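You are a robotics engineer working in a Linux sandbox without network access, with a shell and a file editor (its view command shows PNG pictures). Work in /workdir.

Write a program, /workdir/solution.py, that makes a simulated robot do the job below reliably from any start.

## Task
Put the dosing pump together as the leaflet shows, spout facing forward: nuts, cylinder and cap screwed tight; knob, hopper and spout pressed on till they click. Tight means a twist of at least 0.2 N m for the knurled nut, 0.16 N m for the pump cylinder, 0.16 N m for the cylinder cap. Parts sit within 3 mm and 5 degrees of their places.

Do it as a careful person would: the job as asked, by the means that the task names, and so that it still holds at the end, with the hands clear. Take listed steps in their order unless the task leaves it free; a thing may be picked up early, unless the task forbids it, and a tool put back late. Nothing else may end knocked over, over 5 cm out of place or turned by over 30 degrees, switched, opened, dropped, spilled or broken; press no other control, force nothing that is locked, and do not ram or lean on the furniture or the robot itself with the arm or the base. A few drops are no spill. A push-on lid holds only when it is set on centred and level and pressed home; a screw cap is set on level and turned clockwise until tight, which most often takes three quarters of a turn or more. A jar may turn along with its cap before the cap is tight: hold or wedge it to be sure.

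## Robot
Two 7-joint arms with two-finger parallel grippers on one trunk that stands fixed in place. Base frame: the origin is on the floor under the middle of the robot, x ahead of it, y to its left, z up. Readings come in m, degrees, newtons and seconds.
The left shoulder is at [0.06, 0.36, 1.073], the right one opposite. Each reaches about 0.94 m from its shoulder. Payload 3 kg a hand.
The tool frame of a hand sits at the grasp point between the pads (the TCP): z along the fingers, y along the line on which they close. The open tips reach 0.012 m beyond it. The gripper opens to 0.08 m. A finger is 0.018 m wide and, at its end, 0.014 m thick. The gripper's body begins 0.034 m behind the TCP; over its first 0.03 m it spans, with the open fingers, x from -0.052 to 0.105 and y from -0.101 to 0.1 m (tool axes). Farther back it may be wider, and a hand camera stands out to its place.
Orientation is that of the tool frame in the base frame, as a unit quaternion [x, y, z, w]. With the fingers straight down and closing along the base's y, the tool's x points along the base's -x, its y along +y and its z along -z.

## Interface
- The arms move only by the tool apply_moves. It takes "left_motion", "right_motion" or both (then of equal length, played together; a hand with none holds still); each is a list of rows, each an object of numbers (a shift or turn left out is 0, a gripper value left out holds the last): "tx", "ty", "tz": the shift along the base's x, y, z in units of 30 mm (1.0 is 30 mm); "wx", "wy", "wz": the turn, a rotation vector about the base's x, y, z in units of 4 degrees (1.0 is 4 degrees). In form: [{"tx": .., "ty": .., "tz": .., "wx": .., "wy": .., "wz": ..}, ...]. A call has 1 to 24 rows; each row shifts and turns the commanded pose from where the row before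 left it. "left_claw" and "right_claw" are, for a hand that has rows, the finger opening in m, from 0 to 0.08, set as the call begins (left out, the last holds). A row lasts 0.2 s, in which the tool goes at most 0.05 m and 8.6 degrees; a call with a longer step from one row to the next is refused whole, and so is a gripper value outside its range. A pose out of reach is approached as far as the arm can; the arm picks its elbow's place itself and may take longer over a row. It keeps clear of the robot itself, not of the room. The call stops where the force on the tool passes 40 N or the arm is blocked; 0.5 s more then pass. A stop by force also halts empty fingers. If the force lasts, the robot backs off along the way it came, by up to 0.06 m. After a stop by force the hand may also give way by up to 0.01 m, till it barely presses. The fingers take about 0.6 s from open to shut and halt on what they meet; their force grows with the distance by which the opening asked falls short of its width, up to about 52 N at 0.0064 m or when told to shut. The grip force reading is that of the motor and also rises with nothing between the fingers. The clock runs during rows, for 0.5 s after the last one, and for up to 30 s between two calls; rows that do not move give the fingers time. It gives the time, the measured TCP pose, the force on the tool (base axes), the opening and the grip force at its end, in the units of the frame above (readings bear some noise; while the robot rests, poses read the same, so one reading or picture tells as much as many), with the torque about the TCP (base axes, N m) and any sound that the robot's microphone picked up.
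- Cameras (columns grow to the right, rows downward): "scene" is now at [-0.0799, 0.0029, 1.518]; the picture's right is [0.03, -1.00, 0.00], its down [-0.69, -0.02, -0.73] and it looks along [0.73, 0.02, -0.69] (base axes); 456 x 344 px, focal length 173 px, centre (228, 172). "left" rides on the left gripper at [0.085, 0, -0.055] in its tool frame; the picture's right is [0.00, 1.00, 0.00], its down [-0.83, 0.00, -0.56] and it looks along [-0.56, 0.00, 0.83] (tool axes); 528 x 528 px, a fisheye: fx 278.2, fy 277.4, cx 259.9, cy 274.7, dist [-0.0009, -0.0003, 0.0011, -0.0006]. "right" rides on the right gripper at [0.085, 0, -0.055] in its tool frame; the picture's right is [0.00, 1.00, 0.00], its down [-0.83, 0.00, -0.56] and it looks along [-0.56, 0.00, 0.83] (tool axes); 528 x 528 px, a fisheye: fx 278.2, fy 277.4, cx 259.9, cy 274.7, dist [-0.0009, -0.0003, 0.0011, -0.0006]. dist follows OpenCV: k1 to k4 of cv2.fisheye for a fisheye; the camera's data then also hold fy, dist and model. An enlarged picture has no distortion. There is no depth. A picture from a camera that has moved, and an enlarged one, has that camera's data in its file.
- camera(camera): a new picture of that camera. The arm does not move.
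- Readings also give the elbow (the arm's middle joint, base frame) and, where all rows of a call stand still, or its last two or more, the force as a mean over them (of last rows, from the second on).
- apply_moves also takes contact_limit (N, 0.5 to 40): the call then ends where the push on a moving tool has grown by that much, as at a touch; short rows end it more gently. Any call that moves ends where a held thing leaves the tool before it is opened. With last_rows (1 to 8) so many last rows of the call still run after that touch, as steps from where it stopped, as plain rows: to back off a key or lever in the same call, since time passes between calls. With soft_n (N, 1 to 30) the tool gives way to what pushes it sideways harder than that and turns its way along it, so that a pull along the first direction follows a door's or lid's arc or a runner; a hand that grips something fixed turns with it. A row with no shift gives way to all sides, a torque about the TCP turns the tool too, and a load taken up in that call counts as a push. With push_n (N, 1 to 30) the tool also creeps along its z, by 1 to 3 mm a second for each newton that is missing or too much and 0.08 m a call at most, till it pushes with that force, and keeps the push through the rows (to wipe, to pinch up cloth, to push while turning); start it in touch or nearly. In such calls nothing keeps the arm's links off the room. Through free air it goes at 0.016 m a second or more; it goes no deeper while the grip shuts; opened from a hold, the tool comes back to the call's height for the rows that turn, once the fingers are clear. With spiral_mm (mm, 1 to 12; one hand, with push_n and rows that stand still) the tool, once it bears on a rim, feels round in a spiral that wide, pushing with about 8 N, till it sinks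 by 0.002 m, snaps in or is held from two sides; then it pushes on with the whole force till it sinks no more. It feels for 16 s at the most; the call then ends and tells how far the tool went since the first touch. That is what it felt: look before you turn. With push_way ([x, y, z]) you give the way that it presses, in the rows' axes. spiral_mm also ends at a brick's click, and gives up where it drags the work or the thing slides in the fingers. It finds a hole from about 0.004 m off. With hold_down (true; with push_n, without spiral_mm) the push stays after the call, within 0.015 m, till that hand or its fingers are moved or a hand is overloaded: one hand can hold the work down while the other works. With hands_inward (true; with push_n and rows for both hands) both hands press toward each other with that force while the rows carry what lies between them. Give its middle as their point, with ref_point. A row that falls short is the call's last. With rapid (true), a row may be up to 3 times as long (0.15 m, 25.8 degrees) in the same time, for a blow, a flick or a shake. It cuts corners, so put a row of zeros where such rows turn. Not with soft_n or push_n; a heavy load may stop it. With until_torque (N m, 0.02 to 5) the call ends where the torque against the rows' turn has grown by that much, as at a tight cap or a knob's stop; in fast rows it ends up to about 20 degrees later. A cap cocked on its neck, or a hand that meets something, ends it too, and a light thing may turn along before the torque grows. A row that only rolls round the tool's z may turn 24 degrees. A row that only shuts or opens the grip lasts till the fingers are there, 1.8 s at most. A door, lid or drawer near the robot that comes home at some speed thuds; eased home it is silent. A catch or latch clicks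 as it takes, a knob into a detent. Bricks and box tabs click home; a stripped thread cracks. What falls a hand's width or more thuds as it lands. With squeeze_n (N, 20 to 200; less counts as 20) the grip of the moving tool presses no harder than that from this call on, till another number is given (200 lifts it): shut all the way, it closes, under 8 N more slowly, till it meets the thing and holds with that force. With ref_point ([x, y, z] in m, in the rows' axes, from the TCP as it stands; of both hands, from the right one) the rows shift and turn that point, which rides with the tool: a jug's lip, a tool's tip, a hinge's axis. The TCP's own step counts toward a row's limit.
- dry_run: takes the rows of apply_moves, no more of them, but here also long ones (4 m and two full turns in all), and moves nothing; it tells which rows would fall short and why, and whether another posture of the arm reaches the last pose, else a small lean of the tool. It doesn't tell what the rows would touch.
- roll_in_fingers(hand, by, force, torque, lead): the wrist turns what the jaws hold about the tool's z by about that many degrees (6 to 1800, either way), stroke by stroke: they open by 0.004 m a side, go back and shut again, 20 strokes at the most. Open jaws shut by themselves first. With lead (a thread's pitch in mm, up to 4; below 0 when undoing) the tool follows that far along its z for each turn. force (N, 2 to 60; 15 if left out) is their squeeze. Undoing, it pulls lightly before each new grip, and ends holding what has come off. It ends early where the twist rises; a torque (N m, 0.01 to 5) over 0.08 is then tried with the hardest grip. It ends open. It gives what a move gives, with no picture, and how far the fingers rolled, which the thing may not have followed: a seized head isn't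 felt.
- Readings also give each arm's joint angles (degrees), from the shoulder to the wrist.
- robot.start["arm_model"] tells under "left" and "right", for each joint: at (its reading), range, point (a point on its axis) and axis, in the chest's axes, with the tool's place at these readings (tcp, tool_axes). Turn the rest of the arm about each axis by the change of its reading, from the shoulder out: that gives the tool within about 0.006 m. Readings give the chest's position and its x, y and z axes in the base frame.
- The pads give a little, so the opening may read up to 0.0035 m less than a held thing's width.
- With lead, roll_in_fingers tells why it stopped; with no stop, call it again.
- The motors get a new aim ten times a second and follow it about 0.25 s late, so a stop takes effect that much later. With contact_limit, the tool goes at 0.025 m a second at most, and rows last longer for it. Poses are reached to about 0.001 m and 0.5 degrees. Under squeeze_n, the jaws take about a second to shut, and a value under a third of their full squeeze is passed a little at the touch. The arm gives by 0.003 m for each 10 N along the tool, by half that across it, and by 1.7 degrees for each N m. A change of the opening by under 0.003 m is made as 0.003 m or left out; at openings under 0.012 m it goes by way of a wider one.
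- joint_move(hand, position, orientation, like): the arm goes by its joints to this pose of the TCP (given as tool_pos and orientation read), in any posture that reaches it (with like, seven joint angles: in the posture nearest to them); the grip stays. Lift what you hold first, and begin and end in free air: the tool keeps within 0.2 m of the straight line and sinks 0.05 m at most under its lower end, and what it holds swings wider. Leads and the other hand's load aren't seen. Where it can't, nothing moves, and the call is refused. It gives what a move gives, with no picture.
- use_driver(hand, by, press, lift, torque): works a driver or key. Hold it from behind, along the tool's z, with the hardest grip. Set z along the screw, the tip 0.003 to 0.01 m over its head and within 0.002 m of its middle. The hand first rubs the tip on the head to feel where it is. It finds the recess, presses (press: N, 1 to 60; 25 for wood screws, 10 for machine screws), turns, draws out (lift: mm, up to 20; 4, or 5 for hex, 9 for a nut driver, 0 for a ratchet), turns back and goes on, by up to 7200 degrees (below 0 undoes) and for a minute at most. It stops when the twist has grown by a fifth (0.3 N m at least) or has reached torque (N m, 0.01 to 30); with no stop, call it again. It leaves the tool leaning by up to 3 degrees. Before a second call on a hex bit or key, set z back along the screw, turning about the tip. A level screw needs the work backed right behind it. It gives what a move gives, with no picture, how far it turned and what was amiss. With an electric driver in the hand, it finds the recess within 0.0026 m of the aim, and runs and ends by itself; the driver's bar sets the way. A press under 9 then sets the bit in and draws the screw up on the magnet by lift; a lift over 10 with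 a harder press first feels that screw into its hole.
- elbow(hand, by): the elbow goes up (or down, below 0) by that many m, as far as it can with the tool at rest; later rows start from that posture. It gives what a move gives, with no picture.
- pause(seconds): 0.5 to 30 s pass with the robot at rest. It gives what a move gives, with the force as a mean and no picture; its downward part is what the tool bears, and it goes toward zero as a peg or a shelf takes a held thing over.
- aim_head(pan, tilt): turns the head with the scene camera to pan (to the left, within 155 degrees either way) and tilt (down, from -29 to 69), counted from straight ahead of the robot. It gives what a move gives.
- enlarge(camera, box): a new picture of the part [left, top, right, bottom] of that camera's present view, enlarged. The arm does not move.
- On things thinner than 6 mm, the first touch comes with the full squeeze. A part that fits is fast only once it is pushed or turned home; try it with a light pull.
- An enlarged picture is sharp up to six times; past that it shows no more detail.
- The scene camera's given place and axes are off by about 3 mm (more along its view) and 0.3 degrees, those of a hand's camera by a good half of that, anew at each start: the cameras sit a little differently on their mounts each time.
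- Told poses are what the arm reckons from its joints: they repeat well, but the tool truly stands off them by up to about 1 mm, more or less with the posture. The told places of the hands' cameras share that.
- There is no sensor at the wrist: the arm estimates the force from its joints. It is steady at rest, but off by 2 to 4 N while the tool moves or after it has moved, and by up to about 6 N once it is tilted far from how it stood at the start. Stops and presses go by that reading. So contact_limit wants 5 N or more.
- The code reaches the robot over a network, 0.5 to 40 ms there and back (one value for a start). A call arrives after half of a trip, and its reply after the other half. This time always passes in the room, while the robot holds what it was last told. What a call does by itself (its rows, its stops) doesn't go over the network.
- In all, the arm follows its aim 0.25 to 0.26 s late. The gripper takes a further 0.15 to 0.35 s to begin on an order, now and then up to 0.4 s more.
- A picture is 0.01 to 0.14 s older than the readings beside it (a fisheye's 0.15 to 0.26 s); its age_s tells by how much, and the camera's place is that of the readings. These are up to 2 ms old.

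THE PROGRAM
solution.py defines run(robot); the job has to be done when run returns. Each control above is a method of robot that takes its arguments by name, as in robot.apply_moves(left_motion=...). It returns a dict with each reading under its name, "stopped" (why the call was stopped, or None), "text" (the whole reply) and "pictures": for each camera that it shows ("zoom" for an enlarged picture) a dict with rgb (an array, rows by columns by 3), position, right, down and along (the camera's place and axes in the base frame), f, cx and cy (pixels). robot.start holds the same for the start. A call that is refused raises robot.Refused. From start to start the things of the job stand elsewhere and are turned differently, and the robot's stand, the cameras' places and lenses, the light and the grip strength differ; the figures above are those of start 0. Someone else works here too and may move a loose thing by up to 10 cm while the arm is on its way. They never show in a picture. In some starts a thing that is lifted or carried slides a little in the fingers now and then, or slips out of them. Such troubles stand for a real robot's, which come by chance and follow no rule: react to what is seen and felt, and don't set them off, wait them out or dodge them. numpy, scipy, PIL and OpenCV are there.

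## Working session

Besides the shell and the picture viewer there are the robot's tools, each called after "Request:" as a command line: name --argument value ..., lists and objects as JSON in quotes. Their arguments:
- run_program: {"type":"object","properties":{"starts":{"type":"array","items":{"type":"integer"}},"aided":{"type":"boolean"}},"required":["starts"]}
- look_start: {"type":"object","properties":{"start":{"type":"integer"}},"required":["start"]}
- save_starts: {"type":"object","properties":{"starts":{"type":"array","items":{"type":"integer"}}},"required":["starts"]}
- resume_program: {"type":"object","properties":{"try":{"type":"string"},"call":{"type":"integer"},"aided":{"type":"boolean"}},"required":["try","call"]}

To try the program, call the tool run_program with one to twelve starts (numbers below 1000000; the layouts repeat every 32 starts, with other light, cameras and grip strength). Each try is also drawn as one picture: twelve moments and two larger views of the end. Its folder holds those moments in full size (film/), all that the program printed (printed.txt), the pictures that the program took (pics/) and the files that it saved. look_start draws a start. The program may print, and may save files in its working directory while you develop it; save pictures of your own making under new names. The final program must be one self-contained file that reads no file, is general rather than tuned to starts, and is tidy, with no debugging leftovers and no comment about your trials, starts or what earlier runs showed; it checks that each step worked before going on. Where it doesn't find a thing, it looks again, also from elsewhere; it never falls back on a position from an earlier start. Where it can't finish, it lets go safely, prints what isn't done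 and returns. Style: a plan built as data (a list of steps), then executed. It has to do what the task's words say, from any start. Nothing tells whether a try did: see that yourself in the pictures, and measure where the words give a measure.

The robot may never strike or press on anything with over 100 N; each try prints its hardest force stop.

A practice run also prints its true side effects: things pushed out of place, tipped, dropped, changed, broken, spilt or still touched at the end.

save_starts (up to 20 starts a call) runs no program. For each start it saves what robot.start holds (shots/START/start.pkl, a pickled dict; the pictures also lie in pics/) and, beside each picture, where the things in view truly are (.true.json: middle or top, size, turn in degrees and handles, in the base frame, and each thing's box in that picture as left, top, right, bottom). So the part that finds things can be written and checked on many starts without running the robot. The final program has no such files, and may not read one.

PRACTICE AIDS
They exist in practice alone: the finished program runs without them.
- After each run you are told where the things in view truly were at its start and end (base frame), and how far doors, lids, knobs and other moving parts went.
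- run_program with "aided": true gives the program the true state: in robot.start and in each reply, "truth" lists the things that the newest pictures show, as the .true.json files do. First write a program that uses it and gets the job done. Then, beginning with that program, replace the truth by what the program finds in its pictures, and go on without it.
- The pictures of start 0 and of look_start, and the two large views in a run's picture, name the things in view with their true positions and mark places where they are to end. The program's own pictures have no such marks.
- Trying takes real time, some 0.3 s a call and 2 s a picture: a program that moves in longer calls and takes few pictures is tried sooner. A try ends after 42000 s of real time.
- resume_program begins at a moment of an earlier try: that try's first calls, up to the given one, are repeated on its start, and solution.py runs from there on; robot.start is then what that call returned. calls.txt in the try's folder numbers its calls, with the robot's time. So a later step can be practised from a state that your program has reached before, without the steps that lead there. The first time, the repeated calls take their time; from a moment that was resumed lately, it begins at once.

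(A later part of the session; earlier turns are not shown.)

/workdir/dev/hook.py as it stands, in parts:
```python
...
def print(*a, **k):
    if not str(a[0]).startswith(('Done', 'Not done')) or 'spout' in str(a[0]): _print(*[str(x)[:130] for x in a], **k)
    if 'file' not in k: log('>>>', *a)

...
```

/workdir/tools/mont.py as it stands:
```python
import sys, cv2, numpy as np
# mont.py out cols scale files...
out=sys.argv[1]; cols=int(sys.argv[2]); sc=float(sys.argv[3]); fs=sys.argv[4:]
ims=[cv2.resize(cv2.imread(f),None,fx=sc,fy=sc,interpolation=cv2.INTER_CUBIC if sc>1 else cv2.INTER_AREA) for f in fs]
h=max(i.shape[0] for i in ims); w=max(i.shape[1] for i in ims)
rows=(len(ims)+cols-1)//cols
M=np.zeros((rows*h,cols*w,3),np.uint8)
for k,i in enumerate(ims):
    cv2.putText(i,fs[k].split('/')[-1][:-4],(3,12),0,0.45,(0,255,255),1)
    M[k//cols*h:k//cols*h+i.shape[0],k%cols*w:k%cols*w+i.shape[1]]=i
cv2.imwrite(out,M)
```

View /tmp/last066.png

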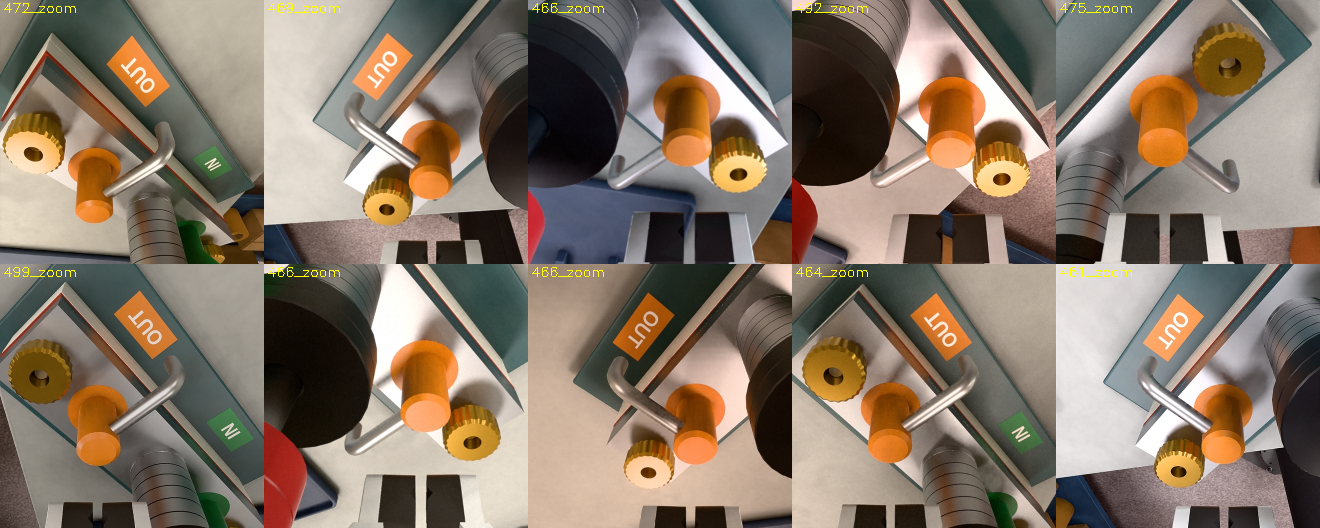

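Request:
run_program --starts '[333,334,335,336,337,338,339,340,341,342]' --aided false

```text
start 333: the program ran to its end; ended at 820 s after 435 calls; force stops 0; side effects: none; picture: runs/067_start333/film.png
truly, at the start (base frame, m): pump stand middle [0.717, 0.01, 0.78], turned -22.0 degrees; valve block middle [0.79, 0.4, 0.76], turned -6.0 degrees; pump gasket middle [0.781, 0.319, 0.758], turned -6.0 degrees; valve cover middle [0.773, 0.239, 0.755], turned -6.0 degrees; valve seat middle [0.777, -0.223, 0.757], turned -108.0 degrees; valve ball middle [0.714, -0.202, 0.753], turned -108.0 degrees; valve seat middle [0.753, -0.295, 0.757], turned -108.0 degrees; valve ball middle [0.691, -0.274, 0.753], turned -108.0 degrees; pump piston middle [0.879, -0.336, 0.795], turned -108.0 degrees; knurled nut middle [0.667, -0.346, 0.754], turned -108.0 degrees; knurled nut middle [0.73, -0.367, 0.754], turned -108.0 degrees; pump cylinder middle [0.903, -0.264, 0.783], turned -108.0 degrees; cylinder cap middle [0.84, -0.243, 0.753], turned -108.0 degrees; piston knob middle [0.816, -0.315, 0.756], turned -108.0 degrees; pump hopper middle [0.855, -0.408, 0.791], turned -108.0 degrees; pump spout middle [0.783, -0.4, 0.767], turned -18.0 degrees
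truly, at the end (base frame, m): pump stand middle [0.687, 0.046, 0.78], turned -49.0 degrees; valve block middle [0.688, 0.046, 0.769], turned -49.0 degrees; pump gasket middle [0.689, 0.046, 0.785], turned -49.0 degrees; valve cover middle [0.688, 0.046, 0.797], turned -49.0 degrees; valve seat middle [0.652, 0.088, 0.778], turned -82.0 degrees; valve ball middle [0.724, 0.004, 0.78], turned -105.0 degrees; valve seat middle [0.724, 0.005, 0.778], turned -83.0 degrees; valve ball middle [0.652, 0.088, 0.78], turned -82.0 degrees; pump piston middle [0.688, 0.046, 0.862], turned -83.0 degrees; knurled nut middle [0.627, 0.116, 0.816], turned -89.0 degrees; knurled nut middle [0.748, -0.025, 0.816], turned -106.0 degrees; pump cylinder middle [0.688, 0.046, 0.835], turned -84.0 degrees; cylinder cap middle [0.688, 0.046, 0.872], turned -83.0 degrees; piston knob middle [0.688, 0.046, 0.915], turned -82.0 degrees; pump hopper middle [0.652, 0.088, 0.843], turned -67.0 degrees; pump spout middle [0.708, -0.009, 0.819], turned -50.0 degrees
Done: finding the parts
Done: bringing the stand within reach
Done: setting the block in
Done: setting the seat in on the IN side
Done: setting the seat in on the OUT side
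Done: setting the ball in on the IN side
Done: setting the ball in on the OUT side
Done: setting the gasket in
Done: setting the cover in
Done: setting the nut in on the IN side, screwing it tight
Done: setting the nut in on the OUT side, screwing it tight
Done: setting the cylinder in, screwing it tight
Done: setting the piston in
Done: setting the cap in, screwing it tight
Done: setting the knob in, pressing it on
Done: setting the hopper in on the IN side, pressing it on
Done: setting the spout in on the OUT side, turning it to face forward, pressing it on

start 334: the program ran to its end; ended at 863 s after 463 calls; force stops 0; side effects: none; picture: runs/067_start334/film.png
truly, at the start (base frame, m): pump stand middle [0.765, 0.162, 0.78], turned -173.0 degrees; valve block middle [0.748, 0.511, 0.76], turned -16.0 degrees; pump gasket middle [0.725, 0.433, 0.758], turned -16.0 degrees; valve cover middle [0.702, 0.355, 0.755], turned -16.0 degrees; valve seat middle [0.695, -0.139, 0.757], turned -80.0 degrees; valve ball middle [0.63, -0.151, 0.753], turned -80.0 degrees; valve seat middle [0.708, -0.214, 0.757], turned -80.0 degrees; valve ball middle [0.644, -0.226, 0.753], turned -80.0 degrees; pump piston middle [0.838, -0.19, 0.795], turned -80.0 degrees; knurled nut middle [0.657, -0.301, 0.754], turned -80.0 degrees; knurled nut middle [0.722, -0.289, 0.754], turned -80.0 degrees; pump cylinder middle [0.825, -0.115, 0.783], turned -80.0 degrees; cylinder cap middle [0.76, -0.127, 0.753], turned -80.0 degrees; piston knob middle [0.773, -0.202, 0.756], turned -80.0 degrees; pump hopper middle [0.852, -0.265, 0.791], turned -80.0 degrees; pump spout middle [0.785, -0.292, 0.767], turned 10.0 degrees
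truly, at the end (base frame, m): pump stand middle [0.66, 0.04, 0.78], turned 161.0 degrees; valve block middle [0.66, 0.04, 0.769], turned -19.0 degrees; pump gasket middle [0.661, 0.04, 0.785], turned -19.0 degrees; valve cover middle [0.661, 0.04, 0.797], turned 161.0 degrees; valve seat middle [0.608, 0.058, 0.778], turned -54.0 degrees; valve ball middle [0.712, 0.021, 0.78], turned -74.0 degrees; valve seat middle [0.712, 0.022, 0.778], turned -73.0 degrees; valve ball middle [0.609, 0.058, 0.78], turned -49.0 degrees; pump piston middle [0.661, 0.04, 0.862], turned -53.0 degrees; knurled nut middle [0.748, 0.01, 0.816], turned -79.0 degrees; knurled nut middle [0.573, 0.071, 0.816], turned -65.0 degrees; pump cylinder middle [0.661, 0.04, 0.835], turned -69.0 degrees; cylinder cap middle [0.661, 0.04, 0.872], turned -68.0 degrees; piston knob middle [0.661, 0.04, 0.915], turned -54.0 degrees; pump hopper middle [0.713, 0.022, 0.843], turned -38.0 degrees; pump spout middle [0.616, 0.077, 0.819], turned 159.0 degrees
Done: finding the parts
Done: bringing the stand within reach
Done: setting the block in
Done: setting the seat in on the IN side
Done: setting the seat in on the OUT side
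Done: setting the ball in on the IN side
Done: setting the ball in on the OUT side
Done: setting the gasket in
Done: setting the cover in
Done: setting the nut in on the IN side, screwing it tight
Done: setting the nut in on the OUT side, screwing it tight
Done: setting the cylinder in, screwing it tight
Done: setting the piston in
Done: setting the cap in, screwing it tight
Done: setting the knob in, pressing it on
Done: setting the hopper in on the IN side, pressing it on
Setback in setting the spout in on the OUT side, turning it to face forward, pressing it on: stopped in row 4 (right hand): the held thing left the tool; the commanded pose is now the measured one
Done: setting the spout in on the OUT side, turning it to face forward, pressing it on

start 335: the program ran to its end; ended at 766 s after 423 calls; force stops 0; side effects: none; picture: runs/067_start335/film.png
truly, at the start (base frame, m): pump stand middle [0.724, 0.072, 0.78], turned 154.0 degrees; valve block middle [0.761, 0.438, 0.76], turned -3.0 degrees; pump gasket middle [0.757, 0.358, 0.758], turned -3.0 degrees; valve cover middle [0.753, 0.277, 0.755], turned -3.0 degrees; valve seat middle [0.711, -0.212, 0.757], turned -94.0 degrees; valve ball middle [0.645, -0.208, 0.753], turned -94.0 degrees; valve seat middle [0.706, -0.288, 0.757], turned -94.0 degrees; valve ball middle [0.64, -0.284, 0.753], turned -94.0 degrees; pump piston middle [0.838, -0.297, 0.795], turned -94.0 degrees; knurled nut middle [0.635, -0.359, 0.754], turned -94.0 degrees; knurled nut middle [0.701, -0.364, 0.754], turned -94.0 degrees; pump cylinder middle [0.843, -0.221, 0.783], turned -94.0 degrees; cylinder cap middle [0.777, -0.217, 0.753], turned -94.0 degrees; piston knob middle [0.772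, -0.292, 0.756], turned -94.0 degrees; pump hopper middle [0.832, -0.373, 0.791], turned -94.0 degrees; pump spout middle [0.761, -0.383, 0.767], turned -4.0 degrees
truly, at the end (base frame, m): pump stand middle [0.652, -0.005, 0.78], turned -167.0 degrees; valve block middle [0.653, -0.006, 0.769], turned 13.0 degrees; pump gasket middle [0.653, -0.006, 0.785], turned 13.0 degrees; valve cover middle [0.653, -0.006, 0.797], turned -167.0 degrees; valve seat middle [0.599, -0.018, 0.778], turned -78.0 degrees; valve ball middle [0.706, 0.006, 0.78], turned -81.0 degrees; valve seat middle [0.706, 0.006, 0.778], turned -66.0 degrees; valve ball middle [0.599, -0.018, 0.78], turned -67.0 degrees; pump piston middle [0.653, -0.006, 0.862], turned -67.0 degrees; knurled nut middle [0.743, 0.015, 0.816], turned -90.0 degrees; knurled nut middle [0.562, -0.026, 0.816], turned -93.0 degrees; pump cylinder middle [0.653, -0.006, 0.835], turned -65.0 degrees; cylinder cap middle [0.653, -0.006, 0.872], turned -81.0 degrees; piston knob middle [0.653, -0.006, 0.915], turned -66.0 degrees; pump hopper middle [0.707, 0.006, 0.843], turned -35.0 degrees; pump spout middle [0.595, 0.002, 0.819], turned -169.0 degrees
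Done: finding the parts
Done: bringing the stand within reach
Done: setting the block in
Done: setting the seat in on the IN side
Done: setting the seat in on the OUT side
Done: setting the ball in on the IN side
Done: setting the ball in on the OUT side
Done: setting the gasket in
Done: setting the cover in
Done: setting the nut in on the IN side, screwing it tight
Done: setting the nut in on the OUT side, screwing it tight
Done: setting the cylinder in, screwing it tight
Done: setting the piston in
Done: setting the cap in, screwing it tight
Done: setting the knob in, pressing it on
Done: setting the hopper in on the IN side, pressing it on
Done: setting the spout in on the OUT side, turning it to face forward, pressing it on

start 336: the program ran to its end; ended at 793 s after 433 calls; force stops 0; side effects: none; picture: runs/067_start336/film.png
truly, at the start (base frame, m): pump stand middle [0.795, 0.03, 0.78], turned 24.0 degrees; valve block middle [0.784, 0.427, 0.76], turned 4.0 degrees; pump gasket middle [0.79, 0.347, 0.758], turned 4.0 degrees; valve cover middle [0.796, 0.266, 0.755], turned 4.0 degrees; valve seat middle [0.737, -0.185, 0.757], turned -76.0 degrees; valve ball middle [0.673, -0.201, 0.753], turned -76.0 degrees; valve seat middle [0.756, -0.259, 0.757], turned -76.0 degrees; valve ball middle [0.692, -0.275, 0.753], turned -76.0 degrees; pump piston middle [0.884, -0.227, 0.795], turned -76.0 degrees; knurled nut middle [0.71, -0.349, 0.754], turned -76.0 degrees; knurled nut middle [0.774, -0.333, 0.754], turned -76.0 degrees; pump cylinder middle [0.866, -0.154, 0.783], turned -76.0 degrees; cylinder cap middle [0.801, -0.17, 0.753], turned -76.0 degrees; piston knob middle [0.82, -0.243, 0.756], turned -76.0 degrees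; pump hopper middle [0.902, -0.301, 0.791], turned -76.0 degrees; pump spout middle [0.837, -0.333, 0.767], turned 14.0 degrees
truly, at the end (base frame, m): pump stand middle [0.685, 0.052, 0.78], turned -51.0 degrees; valve block middle [0.686, 0.052, 0.769], turned -51.0 degrees; pump gasket middle [0.686, 0.053, 0.785], turned -51.0 degrees; valve cover middle [0.686, 0.052, 0.797], turned -51.0 degrees; valve seat middle [0.652, 0.095, 0.778], turned -54.0 degrees; valve ball middle [0.721, 0.009, 0.78], turned -67.0 degrees; valve seat middle [0.721, 0.009, 0.778], turned -51.0 degrees; valve ball middle [0.652, 0.095, 0.78], turned -51.0 degrees; pump piston middle [0.686, 0.052, 0.862], turned -51.0 degrees; knurled nut middle [0.627, 0.125, 0.816], turned -60.0 degrees; knurled nut middle [0.744, -0.021, 0.816], turned -77.0 degrees; pump cylinder middle [0.686, 0.052, 0.835], turned -52.0 degrees; cylinder cap middle [0.686, 0.052, 0.872], turned -50.0 degrees; piston knob middle [0.686, 0.052, 0.915], turned -52.0 degrees; pump hopper middle [0.652, 0.095, 0.843], turned -52.0 degrees; pump spout middle [0.704, -0.003, 0.819], turned -53.0 degrees
Done: finding the parts
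Done: bringing the stand within reach
Done: setting the block in
Done: setting the seat in on the IN side
Done: setting the seat in on the OUT side
Done: setting the ball in on the IN side
Done: setting the ball in on the OUT side
Done: setting the gasket in
Done: setting the cover in
Done: setting the nut in on the IN side, screwing it tight
Done: setting the nut in on the OUT side, screwing it tight
Done: setting the cylinder in, screwing it tight
Done: setting the piston in
Done: setting the cap in, screwing it tight
Done: setting the knob in, pressing it on
Done: setting the hopper in on the IN side, pressing it on
Done: setting the spout in on the OUT side, turning it to face forward, pressing it on

start 337: the program ran to its end; ended at 777 s after 403 calls; force stops 1, the hardest at 40 N; side effects: none; picture: runs/067_start337/film.png
truly, at the start (base frame, m): pump stand middle [0.681, 0.011, 0.78], turned -27.0 degrees; valve block middle [0.753, 0.433, 0.76], turned -21.0 degrees; pump gasket middle [0.724, 0.357, 0.758], turned -21.0 degrees; valve cover middle [0.696, 0.282, 0.755], turned -21.0 degrees; valve seat middle [0.677, -0.203, 0.757], turned -91.0 degrees; valve ball middle [0.611, -0.202, 0.753], turned -91.0 degrees; valve seat middle [0.676, -0.279, 0.757], turned -91.0 degrees; valve ball middle [0.61, -0.278, 0.753], turned -91.0 degrees; pump piston middle [0.808, -0.281, 0.795], turned -91.0 degrees; knurled nut middle [0.608, -0.354, 0.754], turned -91.0 degrees; knurled nut middle [0.674, -0.355, 0.754], turned -91.0 degrees; pump cylinder middle [0.809, -0.205, 0.783], turned -91.0 degrees; cylinder cap middle [0.743, -0.204, 0.753], turned -91.0 degrees; piston knob middle [0.742, -0.28, 0.756], turned -91.0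 degrees; pump hopper middle [0.806, -0.357, 0.791], turned -91.0 degrees; pump spout middle [0.735, -0.371, 0.767], turned -1.0 degrees
truly, at the end (base frame, m): pump stand middle [0.681, 0.011, 0.78], turned -27.0 degrees; valve block middle [0.68, 0.012, 0.769], turned -27.0 degrees; pump gasket middle [0.681, 0.011, 0.785], turned -27.0 degrees; valve cover middle [0.68, 0.012, 0.797], turned -27.0 degrees; valve seat middle [0.73, -0.013, 0.778], turned -77.0 degrees; valve ball middle [0.632, 0.037, 0.78], turned -72.0 degrees; valve seat middle [0.632, 0.037, 0.778], turned -57.0 degrees; valve ball middle [0.73, -0.014, 0.78], turned -72.0 degrees; pump piston middle [0.68, 0.012, 0.862], turned -76.0 degrees; knurled nut middle [0.598, 0.054, 0.816], turned -82.0 degrees; knurled nut middle [0.763, -0.032, 0.816], turned -100.0 degrees; pump cylinder middle [0.68, 0.012, 0.835], turned -63.0 degrees; cylinder cap middle [0.68, 0.012, 0.872], turned -75.0 degrees; piston knob middle [0.68, 0.012, 0.915], turned -75.0 degrees; pump hopper middle [0.632, 0.037, 0.843], turned -58.0 degrees; pump spout middle [0.719, -0.031, 0.819], turned -29.0 degrees
Done: finding the parts
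Done: bringing the stand within reach
Done: setting the block in
Done: setting the seat in on the IN side
Done: setting the seat in on the OUT side
Done: setting the ball in on the IN side
Done: setting the ball in on the OUT side
Done: setting the gasket in
Done: setting the cover in
Done: setting the nut in on the IN side, screwing it tight
Done: setting the nut in on the OUT side, screwing it tight
Setback in setting the cylinder in, screwing it tight: stopped in row 3 (right hand): the held thing left the tool; the commanded pose is now the measured one
Done: setting the cylinder in, screwing it tight
Done: setting the piston in
Done: setting the cap in, screwing it tight
Done: setting the knob in, pressing it on
Done: setting the hopper in on the IN side, pressing it on
Done: setting the spout in on the OUT side, turning it to face forward, pressing it on

start 338: the program ran to its end; ended at 752 s after 414 calls; force stops 0; side effects: none; picture: runs/067_start338/film.png
truly, at the start (base frame, m): pump stand middle [0.746, 0.104, 0.78], turned 14.0 degrees; valve block middle [0.731, 0.508, 0.76], turned 2.0 degrees; pump gasket middle [0.733, 0.427, 0.758], turned 2.0 degrees; valve cover middle [0.735, 0.346, 0.755], turned 2.0 degrees; valve seat middle [0.692, -0.155, 0.757], turned -78.0 degrees; valve ball middle [0.628, -0.169, 0.753], turned -78.0 degrees; valve seat middle [0.709, -0.229, 0.757], turned -78.0 degrees; valve ball middle [0.644, -0.243, 0.753], turned -78.0 degrees; pump piston middle [0.838, -0.2, 0.795], turned -78.0 degrees; knurled nut middle [0.661, -0.317, 0.754], turned -78.0 degrees; knurled nut middle [0.725, -0.303, 0.754], turned -78.0 degrees; pump cylinder middle [0.821, -0.126, 0.783], turned -78.0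 degrees; cylinder cap middle [0.757, -0.14, 0.753], turned -78.0 degrees; piston knob middle [0.773, -0.215, 0.756], turned -78.0 degrees; pump hopper middle [0.854, -0.275, 0.791], turned -78.0 degrees; pump spout middle [0.788, -0.304, 0.767], turned 12.0 degrees
truly, at the end (base frame, m): pump stand middle [0.663, 0.058, 0.78], turned -31.0 degrees; valve block middle [0.663, 0.058, 0.769], turned -32.0 degrees; pump gasket middle [0.663, 0.058, 0.785], turned -31.0 degrees; valve cover middle [0.664, 0.058, 0.797], turned -31.0 degrees; valve seat middle [0.616, 0.087, 0.778], turned -63.0 degrees; valve ball middle [0.616, 0.086, 0.78], turned -65.0 degrees; valve seat middle [0.711, 0.03, 0.778], turned -64.0 degrees; valve ball middle [0.711, 0.03, 0.78], turned -64.0 degrees; pump piston middle [0.664, 0.058, 0.862], turned -50.0 degrees; knurled nut middle [0.584, 0.106, 0.816], turned -54.0 degrees; knurled nut middle [0.743, 0.01, 0.816], turned -71.0 degrees; pump cylinder middle [0.664, 0.058, 0.835], turned -65.0 degrees; cylinder cap middle [0.664, 0.058, 0.872], turned -62.0 degrees; piston knob middle [0.664, 0.058, 0.915], turned -49.0 degrees; pump hopper middle [0.617, 0.086, 0.843], turned -48.0 degrees; pump spout middle [0.7, 0.012, 0.819], turned -33.0 degrees
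Done: finding the parts
Done: bringing the stand within reach
Done: setting the block in
Done: setting the seat in on the IN side
Done: setting the seat in on the OUT side
Done: setting the ball in on the IN side
Done: setting the ball in on the OUT side
Done: setting the gasket in
Done: setting the cover in
Done: setting the nut in on the IN side, screwing it tight
Done: setting the nut in on the OUT side, screwing it tight
Done: setting the cylinder in, screwing it tight
Done: setting the piston in
Done: setting the cap in, screwing it tight
Done: setting the knob in, pressing it on
Done: setting the hopper in on the IN side, pressing it on
Done: setting the spout in on the OUT side, turning it to face forward, pressing it on

start 339: the program ran to its end; ended at 824 s after 449 calls; force stops 0; side effects: none; picture: runs/067_start339/film.png
truly, at the start (base frame, m): pump stand middle [0.732, 0.087, 0.78], turned 140.0 degrees; valve block middle [0.685, 0.484, 0.76], turned -2.0 degrees; pump gasket middle [0.682, 0.403, 0.758], turned -2.0 degrees; valve cover middle [0.679, 0.322, 0.755], turned -2.0 degrees; valve seat middle [0.73, -0.139, 0.757], turned -101.0 degrees; valve ball middle [0.665, -0.126, 0.753], turned -101.0 degrees; valve seat middle [0.715, -0.214, 0.757], turned -101.0 degrees; valve ball middle [0.65, -0.201, 0.753], turned -101.0 degrees; pump piston middle [0.844, -0.24, 0.795], turned -101.0 degrees; knurled nut middle [0.635, -0.275, 0.754], turned -101.0 degrees; knurled nut middle [0.7, -0.288, 0.754], turned -101.0 degrees; pump cylinder middle [0.859, -0.165, 0.783], turned -101.0 degrees; cylinder cap middle [0.794, -0.152, 0.753], turned -101.0 degrees; piston knob middle [0.779, -0.227, 0.756], turned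 -101.0 degrees; pump hopper middle [0.829, -0.314, 0.791], turned -101.0 degrees; pump spout middle [0.757, -0.315, 0.767], turned -11.0 degrees
truly, at the end (base frame, m): pump stand middle [0.654, -0.011, 0.78], turned -170.0 degrees; valve block middle [0.654, -0.011, 0.769], turned 10.0 degrees; pump gasket middle [0.654, -0.01, 0.785], turned 10.0 degrees; valve cover middle [0.655, -0.01, 0.797], turned -170.0 degrees; valve seat middle [0.708, -0.002, 0.778], turned -85.0 degrees; valve ball middle [0.6, -0.019, 0.78], turned -92.0 degrees; valve seat middle [0.6, -0.02, 0.778], turned -76.0 degrees; valve ball middle [0.708, -0.002, 0.78], turned -93.0 degrees; pump piston middle [0.655, -0.01, 0.862], turned -75.0 degrees; knurled nut middle [0.563, -0.027, 0.816], turned -102.0 degrees; knurled nut middle [0.746, 0.005, 0.816], turned -102.0 degrees; pump cylinder middle [0.655, -0.01, 0.835], turned -91.0 degrees; cylinder cap middle [0.655, -0.01, 0.872], turned -86.0 degrees; piston knob middle [0.655, -0.01, 0.915], turned -77.0 degrees; pump hopper middle [0.709, -0.001, 0.843], turned -62.0 degrees; pump spout middle [0.597, 0.001, 0.819], turned -172.0 degrees
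Done: finding the parts
Done: bringing the stand within reach
Done: setting the block in
Setback in setting the seat in on the IN side: the seat is not where it was
Done: setting the seat in on the IN side
Setback in setting the seat in on the OUT side: the seat is not where it was
Done: setting the seat in on the OUT side
Done: setting the ball in on the IN side
Done: setting the ball in on the OUT side
Done: setting the gasket in
Done: setting the cover in
Done: setting the nut in on the IN side, screwing it tight
Done: setting the nut in on the OUT side, screwing it tight
Done: setting the cylinder in, screwing it tight
Done: setting the piston in
Done: setting the cap in, screwing it tight
Done: setting the knob in, pressing it on
Done: setting the hopper in on the IN side, pressing it on
Done: setting the spout in on the OUT side, turning it to face forward, pressing it on

start 340: the program ran to its end; ended at 964 s after 503 calls; force stops 0; side effects: none; picture: runs/067_start340/film.png
truly, at the start (base frame, m): pump stand middle [0.771, 0.122, 0.78], turned 27.0 degrees; valve block middle [0.764, 0.469, 0.76], turned -4.0 degrees; pump gasket middle [0.759, 0.388, 0.758], turned -4.0 degrees; valve cover middle [0.754, 0.308, 0.755], turned -4.0 degrees; valve seat middle [0.736, -0.16, 0.757], turned -98.0 degrees; valve ball middle [0.67, -0.15, 0.753], turned -98.0 degrees; valve seat middle [0.725, -0.235, 0.757], turned -98.0 degrees; valve ball middle [0.659, -0.225, 0.753], turned -98.0 degrees; pump piston middle [0.855, -0.254, 0.795], turned -98.0 degrees; knurled nut middle [0.648, -0.3, 0.754], turned -98.0 degrees; knurled nut middle [0.714, -0.31, 0.754], turned -98.0 degrees; pump cylinder middle [0.866, -0.179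, 0.783], turned -98.0 degrees; cylinder cap middle [0.801, -0.169, 0.753], turned -98.0 degrees; piston knob middle [0.79, -0.244, 0.756], turned -98.0 degrees; pump hopper middle [0.844, -0.329, 0.791], turned -98.0 degrees; pump spout middle [0.772, -0.334, 0.767], turned -8.0 degrees
truly, at the end (base frame, m): pump stand middle [0.664, 0.026, 0.78], turned -24.0 degrees; valve block middle [0.663, 0.027, 0.769], turned -24.0 degrees; pump gasket middle [0.663, 0.026, 0.785], turned -24.0 degrees; valve cover middle [0.664, 0.026, 0.797], turned -24.0 degrees; valve seat middle [0.714, 0.004, 0.778], turned -92.0 degrees; valve ball middle [0.614, 0.049, 0.78], turned -74.0 degrees; valve seat middle [0.614, 0.048, 0.778], turned -77.0 degrees; valve ball middle [0.715, 0.004, 0.78], turned -78.0 degrees; pump piston middle [0.665, 0.026, 0.862], turned -76.0 degrees; knurled nut middle [0.749, -0.012, 0.816], turned -101.0 degrees; knurled nut middle [0.578, 0.063, 0.816], turned -82.0 degrees; pump cylinder middle [0.664, 0.026, 0.835], turned -77.0 degrees; cylinder cap middle [0.664, 0.026, 0.872], turned -77.0 degrees; piston knob middle [0.665, 0.026, 0.915], turned -77.0 degrees; pump hopper middle [0.614, 0.048, 0.843], turned -61.0 degrees; pump spout middle [0.706, -0.014, 0.819], turned -26.0 degrees
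Done: finding the parts
Done: bringing the stand within reach
Done: setting the block in
Done: setting the seat in on the IN side
Done: setting the seat in on the OUT side
Done: setting the ball in on the IN side
Done: setting the ball in on the OUT side
Setback in setting the gasket in: the gasket didn't go in
Setback in setting the gasket in: the gasket didn't go in
Done: setting the gasket in
Done: setting the cover in
Done: setting the nut in on the IN side, screwing it tight
Done: setting the nut in on the OUT side, screwing it tight
Done: setting the cylinder in, screwing it tight
Done: setting the piston in
Done: setting the cap in, screwing it tight
Done: setting the knob in, pressing it on
Done: setting the hopper in on the IN side, pressing it on
Done: setting the spout in on the OUT side, turning it to face forward, pressing it on

start 341: the program ran to its end; ended at 830 s after 429 calls; force stops 0; side effects: none; picture: runs/067_start341/film.png
truly, at the start (base frame, m): pump stand middle [0.736, 0.161, 0.78], turned 142.0 degrees; valve block middle [0.735, 0.554, 0.76], turned 10.0 degrees; pump gasket middle [0.749, 0.474, 0.758], turned 10.0 degrees; valve cover middle [0.763, 0.394, 0.755], turned 10.0 degrees; valve seat middle [0.739, -0.082, 0.757], turned -109.0 degrees; valve ball middle [0.676, -0.061, 0.753], turned -109.0 degrees; valve seat middle [0.715, -0.154, 0.757], turned -109.0 degrees; valve ball middle [0.652, -0.133, 0.753], turned -109.0 degrees; pump piston middle [0.84, -0.196, 0.795], turned -109.0 degrees; knurled nut middle [0.628, -0.205, 0.754], turned -109.0 degrees; knurled nut middle [0.69, -0.226, 0.754], turned -109.0 degrees; pump cylinder middle [0.864, -0.124, 0.783], turned -109.0 degrees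; cylinder cap middle [0.801, -0.103, 0.753], turned -109.0 degrees; piston knob middle [0.777, -0.175, 0.756], turned -109.0 degrees; pump hopper middle [0.815, -0.268, 0.791], turned -109.0 degrees; pump spout middle [0.743, -0.259, 0.767], turned -19.0 degrees
truly, at the end (base frame, m): pump stand middle [0.65, 0.134, 0.78], turned 133.0 degrees; valve block middle [0.65, 0.135, 0.769], turned -47.0 degrees; pump gasket middle [0.651, 0.134, 0.785], turned -47.0 degrees; valve cover middle [0.651, 0.134, 0.797], turned 133.0 degrees; valve seat middle [0.612, 0.175, 0.778], turned -95.0 degrees; valve ball middle [0.688, 0.095, 0.78], turned -96.0 degrees; valve seat middle [0.688, 0.095, 0.778], turned -96.0 degrees; valve ball middle [0.613, 0.175, 0.78], turned -81.0 degrees; pump piston middle [0.65, 0.134, 0.862], turned -80.0 degrees; knurled nut middle [0.713, 0.066, 0.816], turned -122.0 degrees; knurled nut middle [0.586, 0.202, 0.816], turned -107.0 degrees; pump cylinder middle [0.651, 0.134, 0.835], turned -81.0 degrees; cylinder cap middle [0.651, 0.134, 0.872], turned -78.0 degrees; piston knob middle [0.65, 0.134, 0.915], turned -81.0 degrees; pump hopper middle [0.688, 0.094, 0.843], turned -81.0 degrees; pump spout middle [0.628, 0.188, 0.819], turned 132.0 degrees
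Done: finding the parts
Done: bringing the stand within reach
Done: setting the block in
Done: setting the seat in on the IN side
Done: setting the seat in on the OUT side
Done: setting the ball in on the IN side
Done: setting the ball in on the OUT side
Done: setting the gasket in
Done: setting the cover in
Done: setting the nut in on the IN side, screwing it tight
Done: setting the nut in on the OUT side, screwing it tight
Done: setting the cylinder in, screwing it tight
Done: setting the piston in
Done: setting the cap in, screwing it tight
Done: setting the knob in, pressing it on
Done: setting the hopper in on the IN side, pressing it on
Done: setting the spout in on the OUT side, turning it to face forward, pressing it on

start 342: the program ran to its end; ended at 774 s after 430 calls; force stops 0; side effects: none; picture: runs/067_start342/film.png
truly, at the start (base frame, m): pump stand middle [0.768, -0.028, 0.78], turned 158.0 degrees; valve block middle [0.736, 0.388, 0.76], turned 9.0 degrees; pump gasket middle [0.748, 0.308, 0.758], turned 9.0 degrees; valve cover middle [0.76, 0.228, 0.755], turned 9.0 degrees; valve seat middle [0.697, -0.209, 0.757], turned -88.0 degrees; valve ball middle [0.631, -0.211, 0.753], turned -88.0 degrees; valve seat middle [0.7, -0.285, 0.757], turned -88.0 degrees; valve ball middle [0.634, -0.287, 0.753], turned -88.0 degrees; pump piston middle [0.832, -0.279, 0.795], turned -88.0 degrees; knurled nut middle [0.637, -0.363, 0.754], turned -88.0 degrees; knurled nut middle [0.703, -0.361, 0.754], turned -88.0 degrees; pump cylinder middle [0.829, -0.203, 0.783], turned -88.0 degrees; cylinder cap middle [0.763, -0.206, 0.753], turned -88.0 degrees; piston knob middle [0.766, -0.282, 0.756], turned -88.0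 degrees; pump hopper middle [0.835, -0.355, 0.791], turned -88.0 degrees; pump spout middle [0.764, -0.373, 0.767], turned 2.0 degrees
truly, at the end (base frame, m): pump stand middle [0.674, -0.014, 0.78], turned 167.0 degrees; valve block middle [0.675, -0.014, 0.769], turned -13.0 degrees; pump gasket middle [0.675, -0.014, 0.785], turned -13.0 degrees; valve cover middle [0.675, -0.013, 0.797], turned 167.0 degrees; valve seat middle [0.622, -0.001, 0.778], turned -58.0 degrees; valve ball middle [0.622, -0.001, 0.78], turned -71.0 degrees; valve seat middle [0.728, -0.026, 0.778], turned -71.0 degrees; valve ball middle [0.728, -0.027, 0.78], turned -71.0 degrees; pump piston middle [0.675, -0.013, 0.862], turned -70.0 degrees; knurled nut middle [0.765, -0.035, 0.816], turned -78.0 degrees; knurled nut middle [0.584, 0.008, 0.816], turned -78.0 degrees; pump cylinder middle [0.675, -0.013, 0.835], turned -70.0 degrees; cylinder cap middle [0.675, -0.013, 0.872], turned -65.0 degrees; piston knob middle [0.675, -0.013, 0.915], turned -71.0 degrees; pump hopper middle [0.728, -0.026, 0.843], turned -56.0 degrees; pump spout middle [0.626, 0.019, 0.819], turned 167.0 degrees
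Done: finding the parts
Done: bringing the stand within reach
Done: setting the block in
Done: setting the seat in on the IN side
Done: setting the seat in on the OUT side
Done: setting the ball in on the IN side
Done: setting the ball in on the OUT side
Done: setting the gasket in
Setback in setting the cover in: stopped in row 3 (left hand): the held thing left the tool; the commanded pose is now the measured one
Done: setting the cover in
Done: setting the nut in on the IN side, screwing it tight
Done: setting the nut in on the OUT side, screwing it tight
Done: setting the cylinder in, screwing it tight
Done: setting the piston in
Done: setting the cap in, screwing it tight
Done: setting the knob in, pressing it on
Done: setting the hopper in on the IN side, pressing it on
Done: setting the spout in on the OUT side, turning it to face forward, pressing it on
```

```bash
cd /workdir && md5sum solution.py runs/067_start342/solution.py
cat > /tmp/ends.py <<'E'
import numpy as np
# stand(x,y,yaw), cover(x,y,yaw), knob, nut IN, nut OUT, hopper, spout(x,y,yaw)
D={
323:[(.661,.062,-40),(.66,.062,-40),(.66,.062),(.59,.122),(.732,.002),(.618,.098),(.689,.012,-42)],
324:[(.675,.076,134),(.676,.076,134),(.676,.076),(.74,.009),(.61,.143),(.714,.036),(.652,.13,134)],
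325:[(.685,.008,146),(.684,.008,146),(.684,.008),(.762,-.044),(.607,.059),(.73,-.023),(.65,.055,145)],
326:[(.656,.031,163),(.657,.031,163),(.657,.031),(.745,.004),(.567,.058),(.709,.016),(.61,.067,163)],
327:[(.668,.087,-47),(.668,.088,-47),(.668,.088),(.605,.155),(.732,.019),(.631,.128),(.69,.034,-49)],
328:[(.681,.11,127),(.681,.109,127),(.681,.108),(.738,.036),(.625,.183),(.715,.065),(.664,.165,128)],
329:[(.669,-.033,19),(.67,-.033,19),(.67,-.033),(.581,-.064),(.757,-.003),(.618,-.051),(.729,-.034,21)],
330:[(.659,-.031,35),(.658,-.031,35),(.658,-.031),(.582,-.084),(.735,.022),(.613,-.063),(.715,-.016,35)],
331:[(.66,.082,-45),(.661,.081,-45),(.661,.081),(.594,.147),(.727,.016),(.622,.12),(.685,.028,-45)],
332:[(.647,.13,129),(.646,.13,129),(.646,.13),(.706,.058),(.588,.202),(.681,.087),(.627,.185,128)],
333:[(.687,.046,-49),(.688,.046,-49),(.688,.046),(.627,.116),(.748,-.025),(.652,.088),(.708,-.009,-50)],
334:[(.66,.04,161),(.661,.04,161),(.661,.04),(.748,.01),(.573,.071),(.713,.022),(.616,.077,159)],
335:[(.652,-.005,-167),(.653,-.006,-167),(.653,-.006),(.743,.015),(.562,-.026),(.707,.006),(.595,.002,-169)],
336:[(.685,.052,-51),(.686,.052,-51),(.686,.052),(.627,.125),(.744,-.021),(.652,.095),(.704,-.003,-53)],
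337:[(.681,.011,-27),(.68,.012,-27),(.68,.012),(.598,.054),(.763,-.032),(.632,.037),(.719,-.031,-29)],
338:[(.663,.058,-31),(.664,.058,-31),(.664,.058),(.584,.106),(.743,.01),(.617,.086),(.7,.012,-33)],
339:[(.654,-.011,-170),(.655,-.01,-170),(.655,-.01),(.746,.005),(.563,-.027),(.709,-.001),(.597,.001,-172)],
340:[(.664,.026,-24),(.664,.026,-24),(.665,.026),(.578,.063),(.749,-.012),(.614,.048),(.706,-.014,-26)],
341:[(.65,.134,133),(.651,.134,133),(.65,.134),(.713,.066),(.586,.202),(.688,.094),(.628,.188,132)],
342:[(.674,-.014,167),(.675,-.013,167),(.675,-.013),(.765,-.035),(.584,.008),(.728,-.026),(.626,.019,167)],
}
for s,(st,*ps) in D.items():
    loc=lambda p:(complex(*p[:2])-complex(*st[:2]))/np.exp(1j*np.radians(st[2]))*1000
    sp=ps[-1]; axis=loc(sp)+20.3j*np.exp(1j*np.radians(sp[2]-st[2]))
    errs=[abs(loc(p)-u) for p,u in zip(ps[:-1],(0,0,-93,93,-55))]+[abs(axis-55)]
    print(s,'worst mm %.1f'%max(errs),'spout deg',sp[2]-st[2],'cover deg',ps[0][2]-st[2])
E
python3 /tmp/ends.py; grep -h -c "^Done" runs/06[567]_start*/printed.txt | sort | uniq -c; grep -H "Setback\|Not done\|Giving" runs/06[567]_start*/printed.txt | sed 's/runs.06._//; s/.printed.txt//' | cut -c1-170
files=""; for r in runs/067_start*; do files="$files $(ls $r/pics/*.png | tail -1)"; done; python3 tools/mont.py /tmp/last067.png 5 0.5 $files
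```

```text
cb81845640faa43bbf6fa416614a5aee  solution.py
cb81845640faa43bbf6fa416614a5aee  runs/067_start342/solution.py
323 worst mm 1.1 spout deg -2 cover deg 0
324 worst mm 1.0 spout deg 0 cover deg 0
325 worst mm 1.3 spout deg -1 cover deg 0
326 worst mm 1.2 spout deg 0 cover deg 0
327 worst mm 1.0 spout deg -2 cover deg 0
328 worst mm 2.0 spout deg 1 cover deg 0
329 worst mm 1.0 spout deg 2 cover deg 0
330 worst mm 1.0 spout deg 0 cover deg 0
331 worst mm 1.4 spout deg 0 cover deg 0
332 worst mm 1.4 spout deg -1 cover deg 0
333 worst mm 1.2 spout deg -1 cover deg 0
334 worst mm 1.2 spout deg -2 cover deg 0
335 worst mm 2.0 spout deg -2 cover deg 0
336 worst mm 1.6 spout deg -2 cover deg 0
337 worst mm 1.4 spout deg -2 cover deg 0
338 worst mm 1.2 spout deg -2 cover deg 0
339 worst mm 1.4 spout deg -2 cover deg 0
340 worst mm 1.3 spout deg -2 cover deg 0
341 worst mm 1.0 spout deg -1 cover deg 0
342 worst mm 1.4 spout deg 0 cover deg 0
     32 17
start313:Setback in setting the cylinder in, screwing it tight: the cylinder didn't go in
start313:Setback in setting the cylinder in, screwing it tight: the cylinder didn't go in
start316:Setback in setting the nut in on the IN side, screwing it tight: stopped in row 4 (right hand): the held thing left the tool; the commanded pose is now the measu
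start316:Setback in setting the nut in on the OUT side, screwing it tight: the nut is not where it was
start316:Setback in setting the nut in on the OUT side, screwing it tight: stopped in row 4 (right hand): the held thing left the tool; the commanded pose is now the meas
start322:Setback in setting the knob in, pressing it on: the knob is not where it was
start327:Setback in setting the block in: the block is not where it was
start334:Setback in setting the spout in on the OUT side, turning it to face forward, pressing it on: stopped in row 4 (right hand): the held thing left the tool; the com
start337:Setback in setting the cylinder in, screwing it tight: stopped in row 3 (right hand): the held thing left the tool; the commanded pose is now the measured one
start339:Setback in setting the seat in on the IN side: the seat is not where it was
start339:Setback in setting the seat in on the OUT side: the seat is not where it was
start340:Setback in setting the gasket in: the gasket didn't go in
start340:Setback in setting the gasket in: the gasket didn't go in
start342:Setback in setting the cover in: stopped in row 3 (left hand): the held thing left the tool; the commanded pose is now the measured one
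```

View /tmp/last067.png

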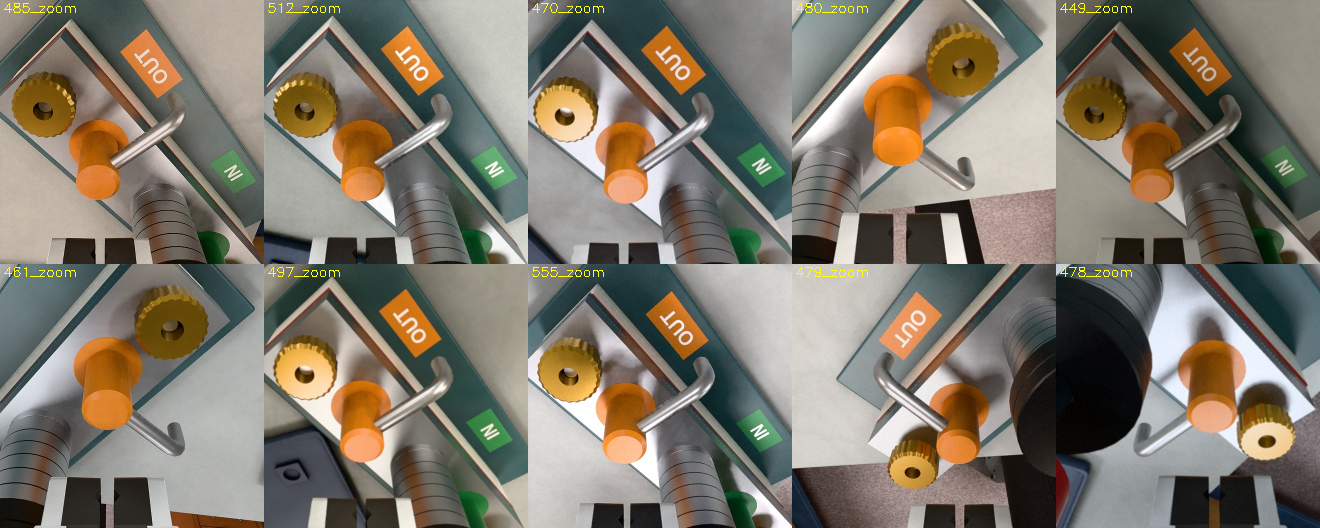

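View /workdir/runs/067_start342/film.png

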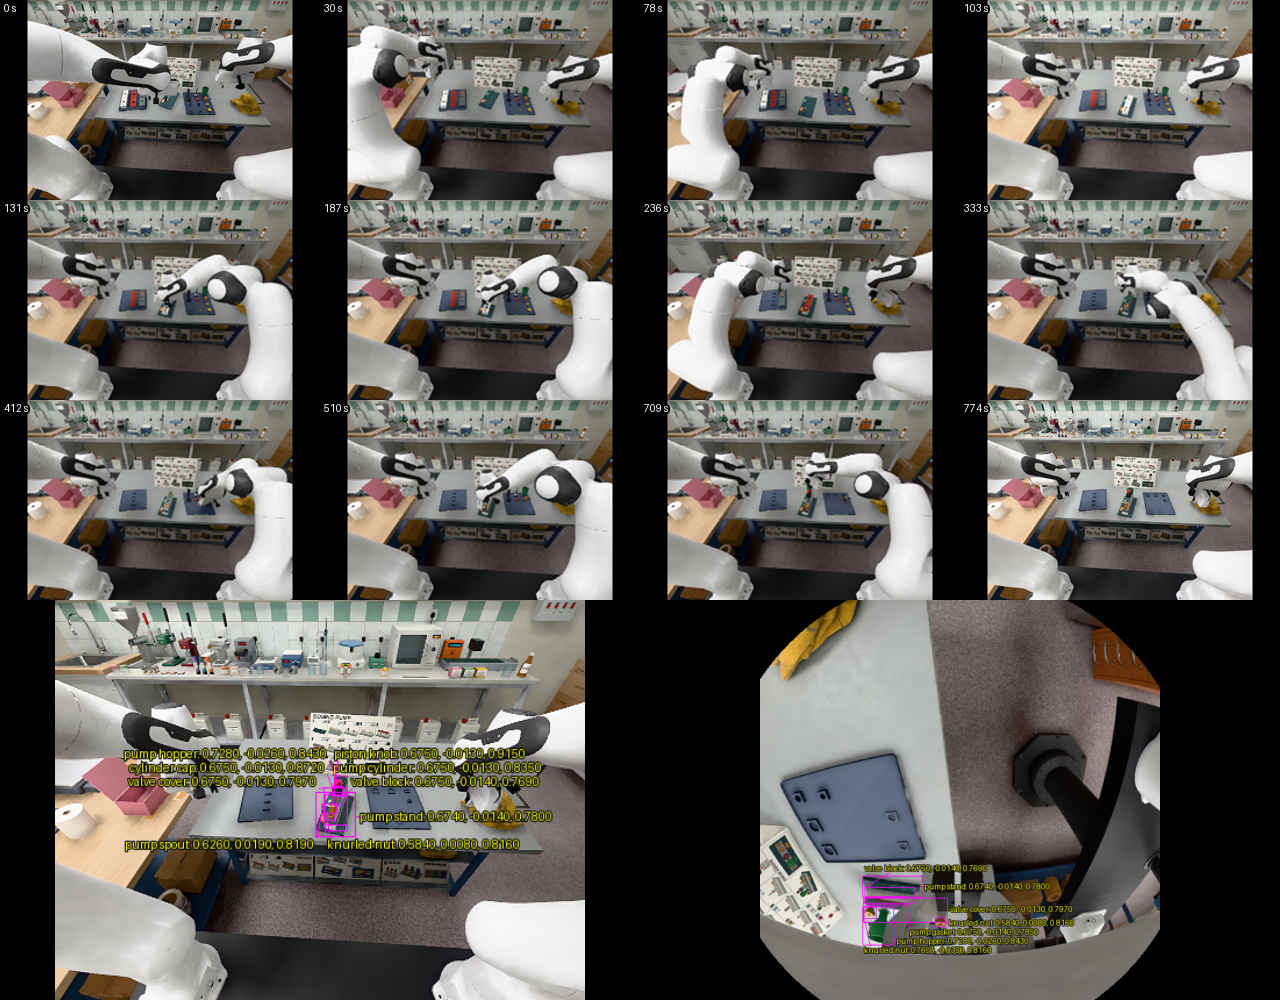

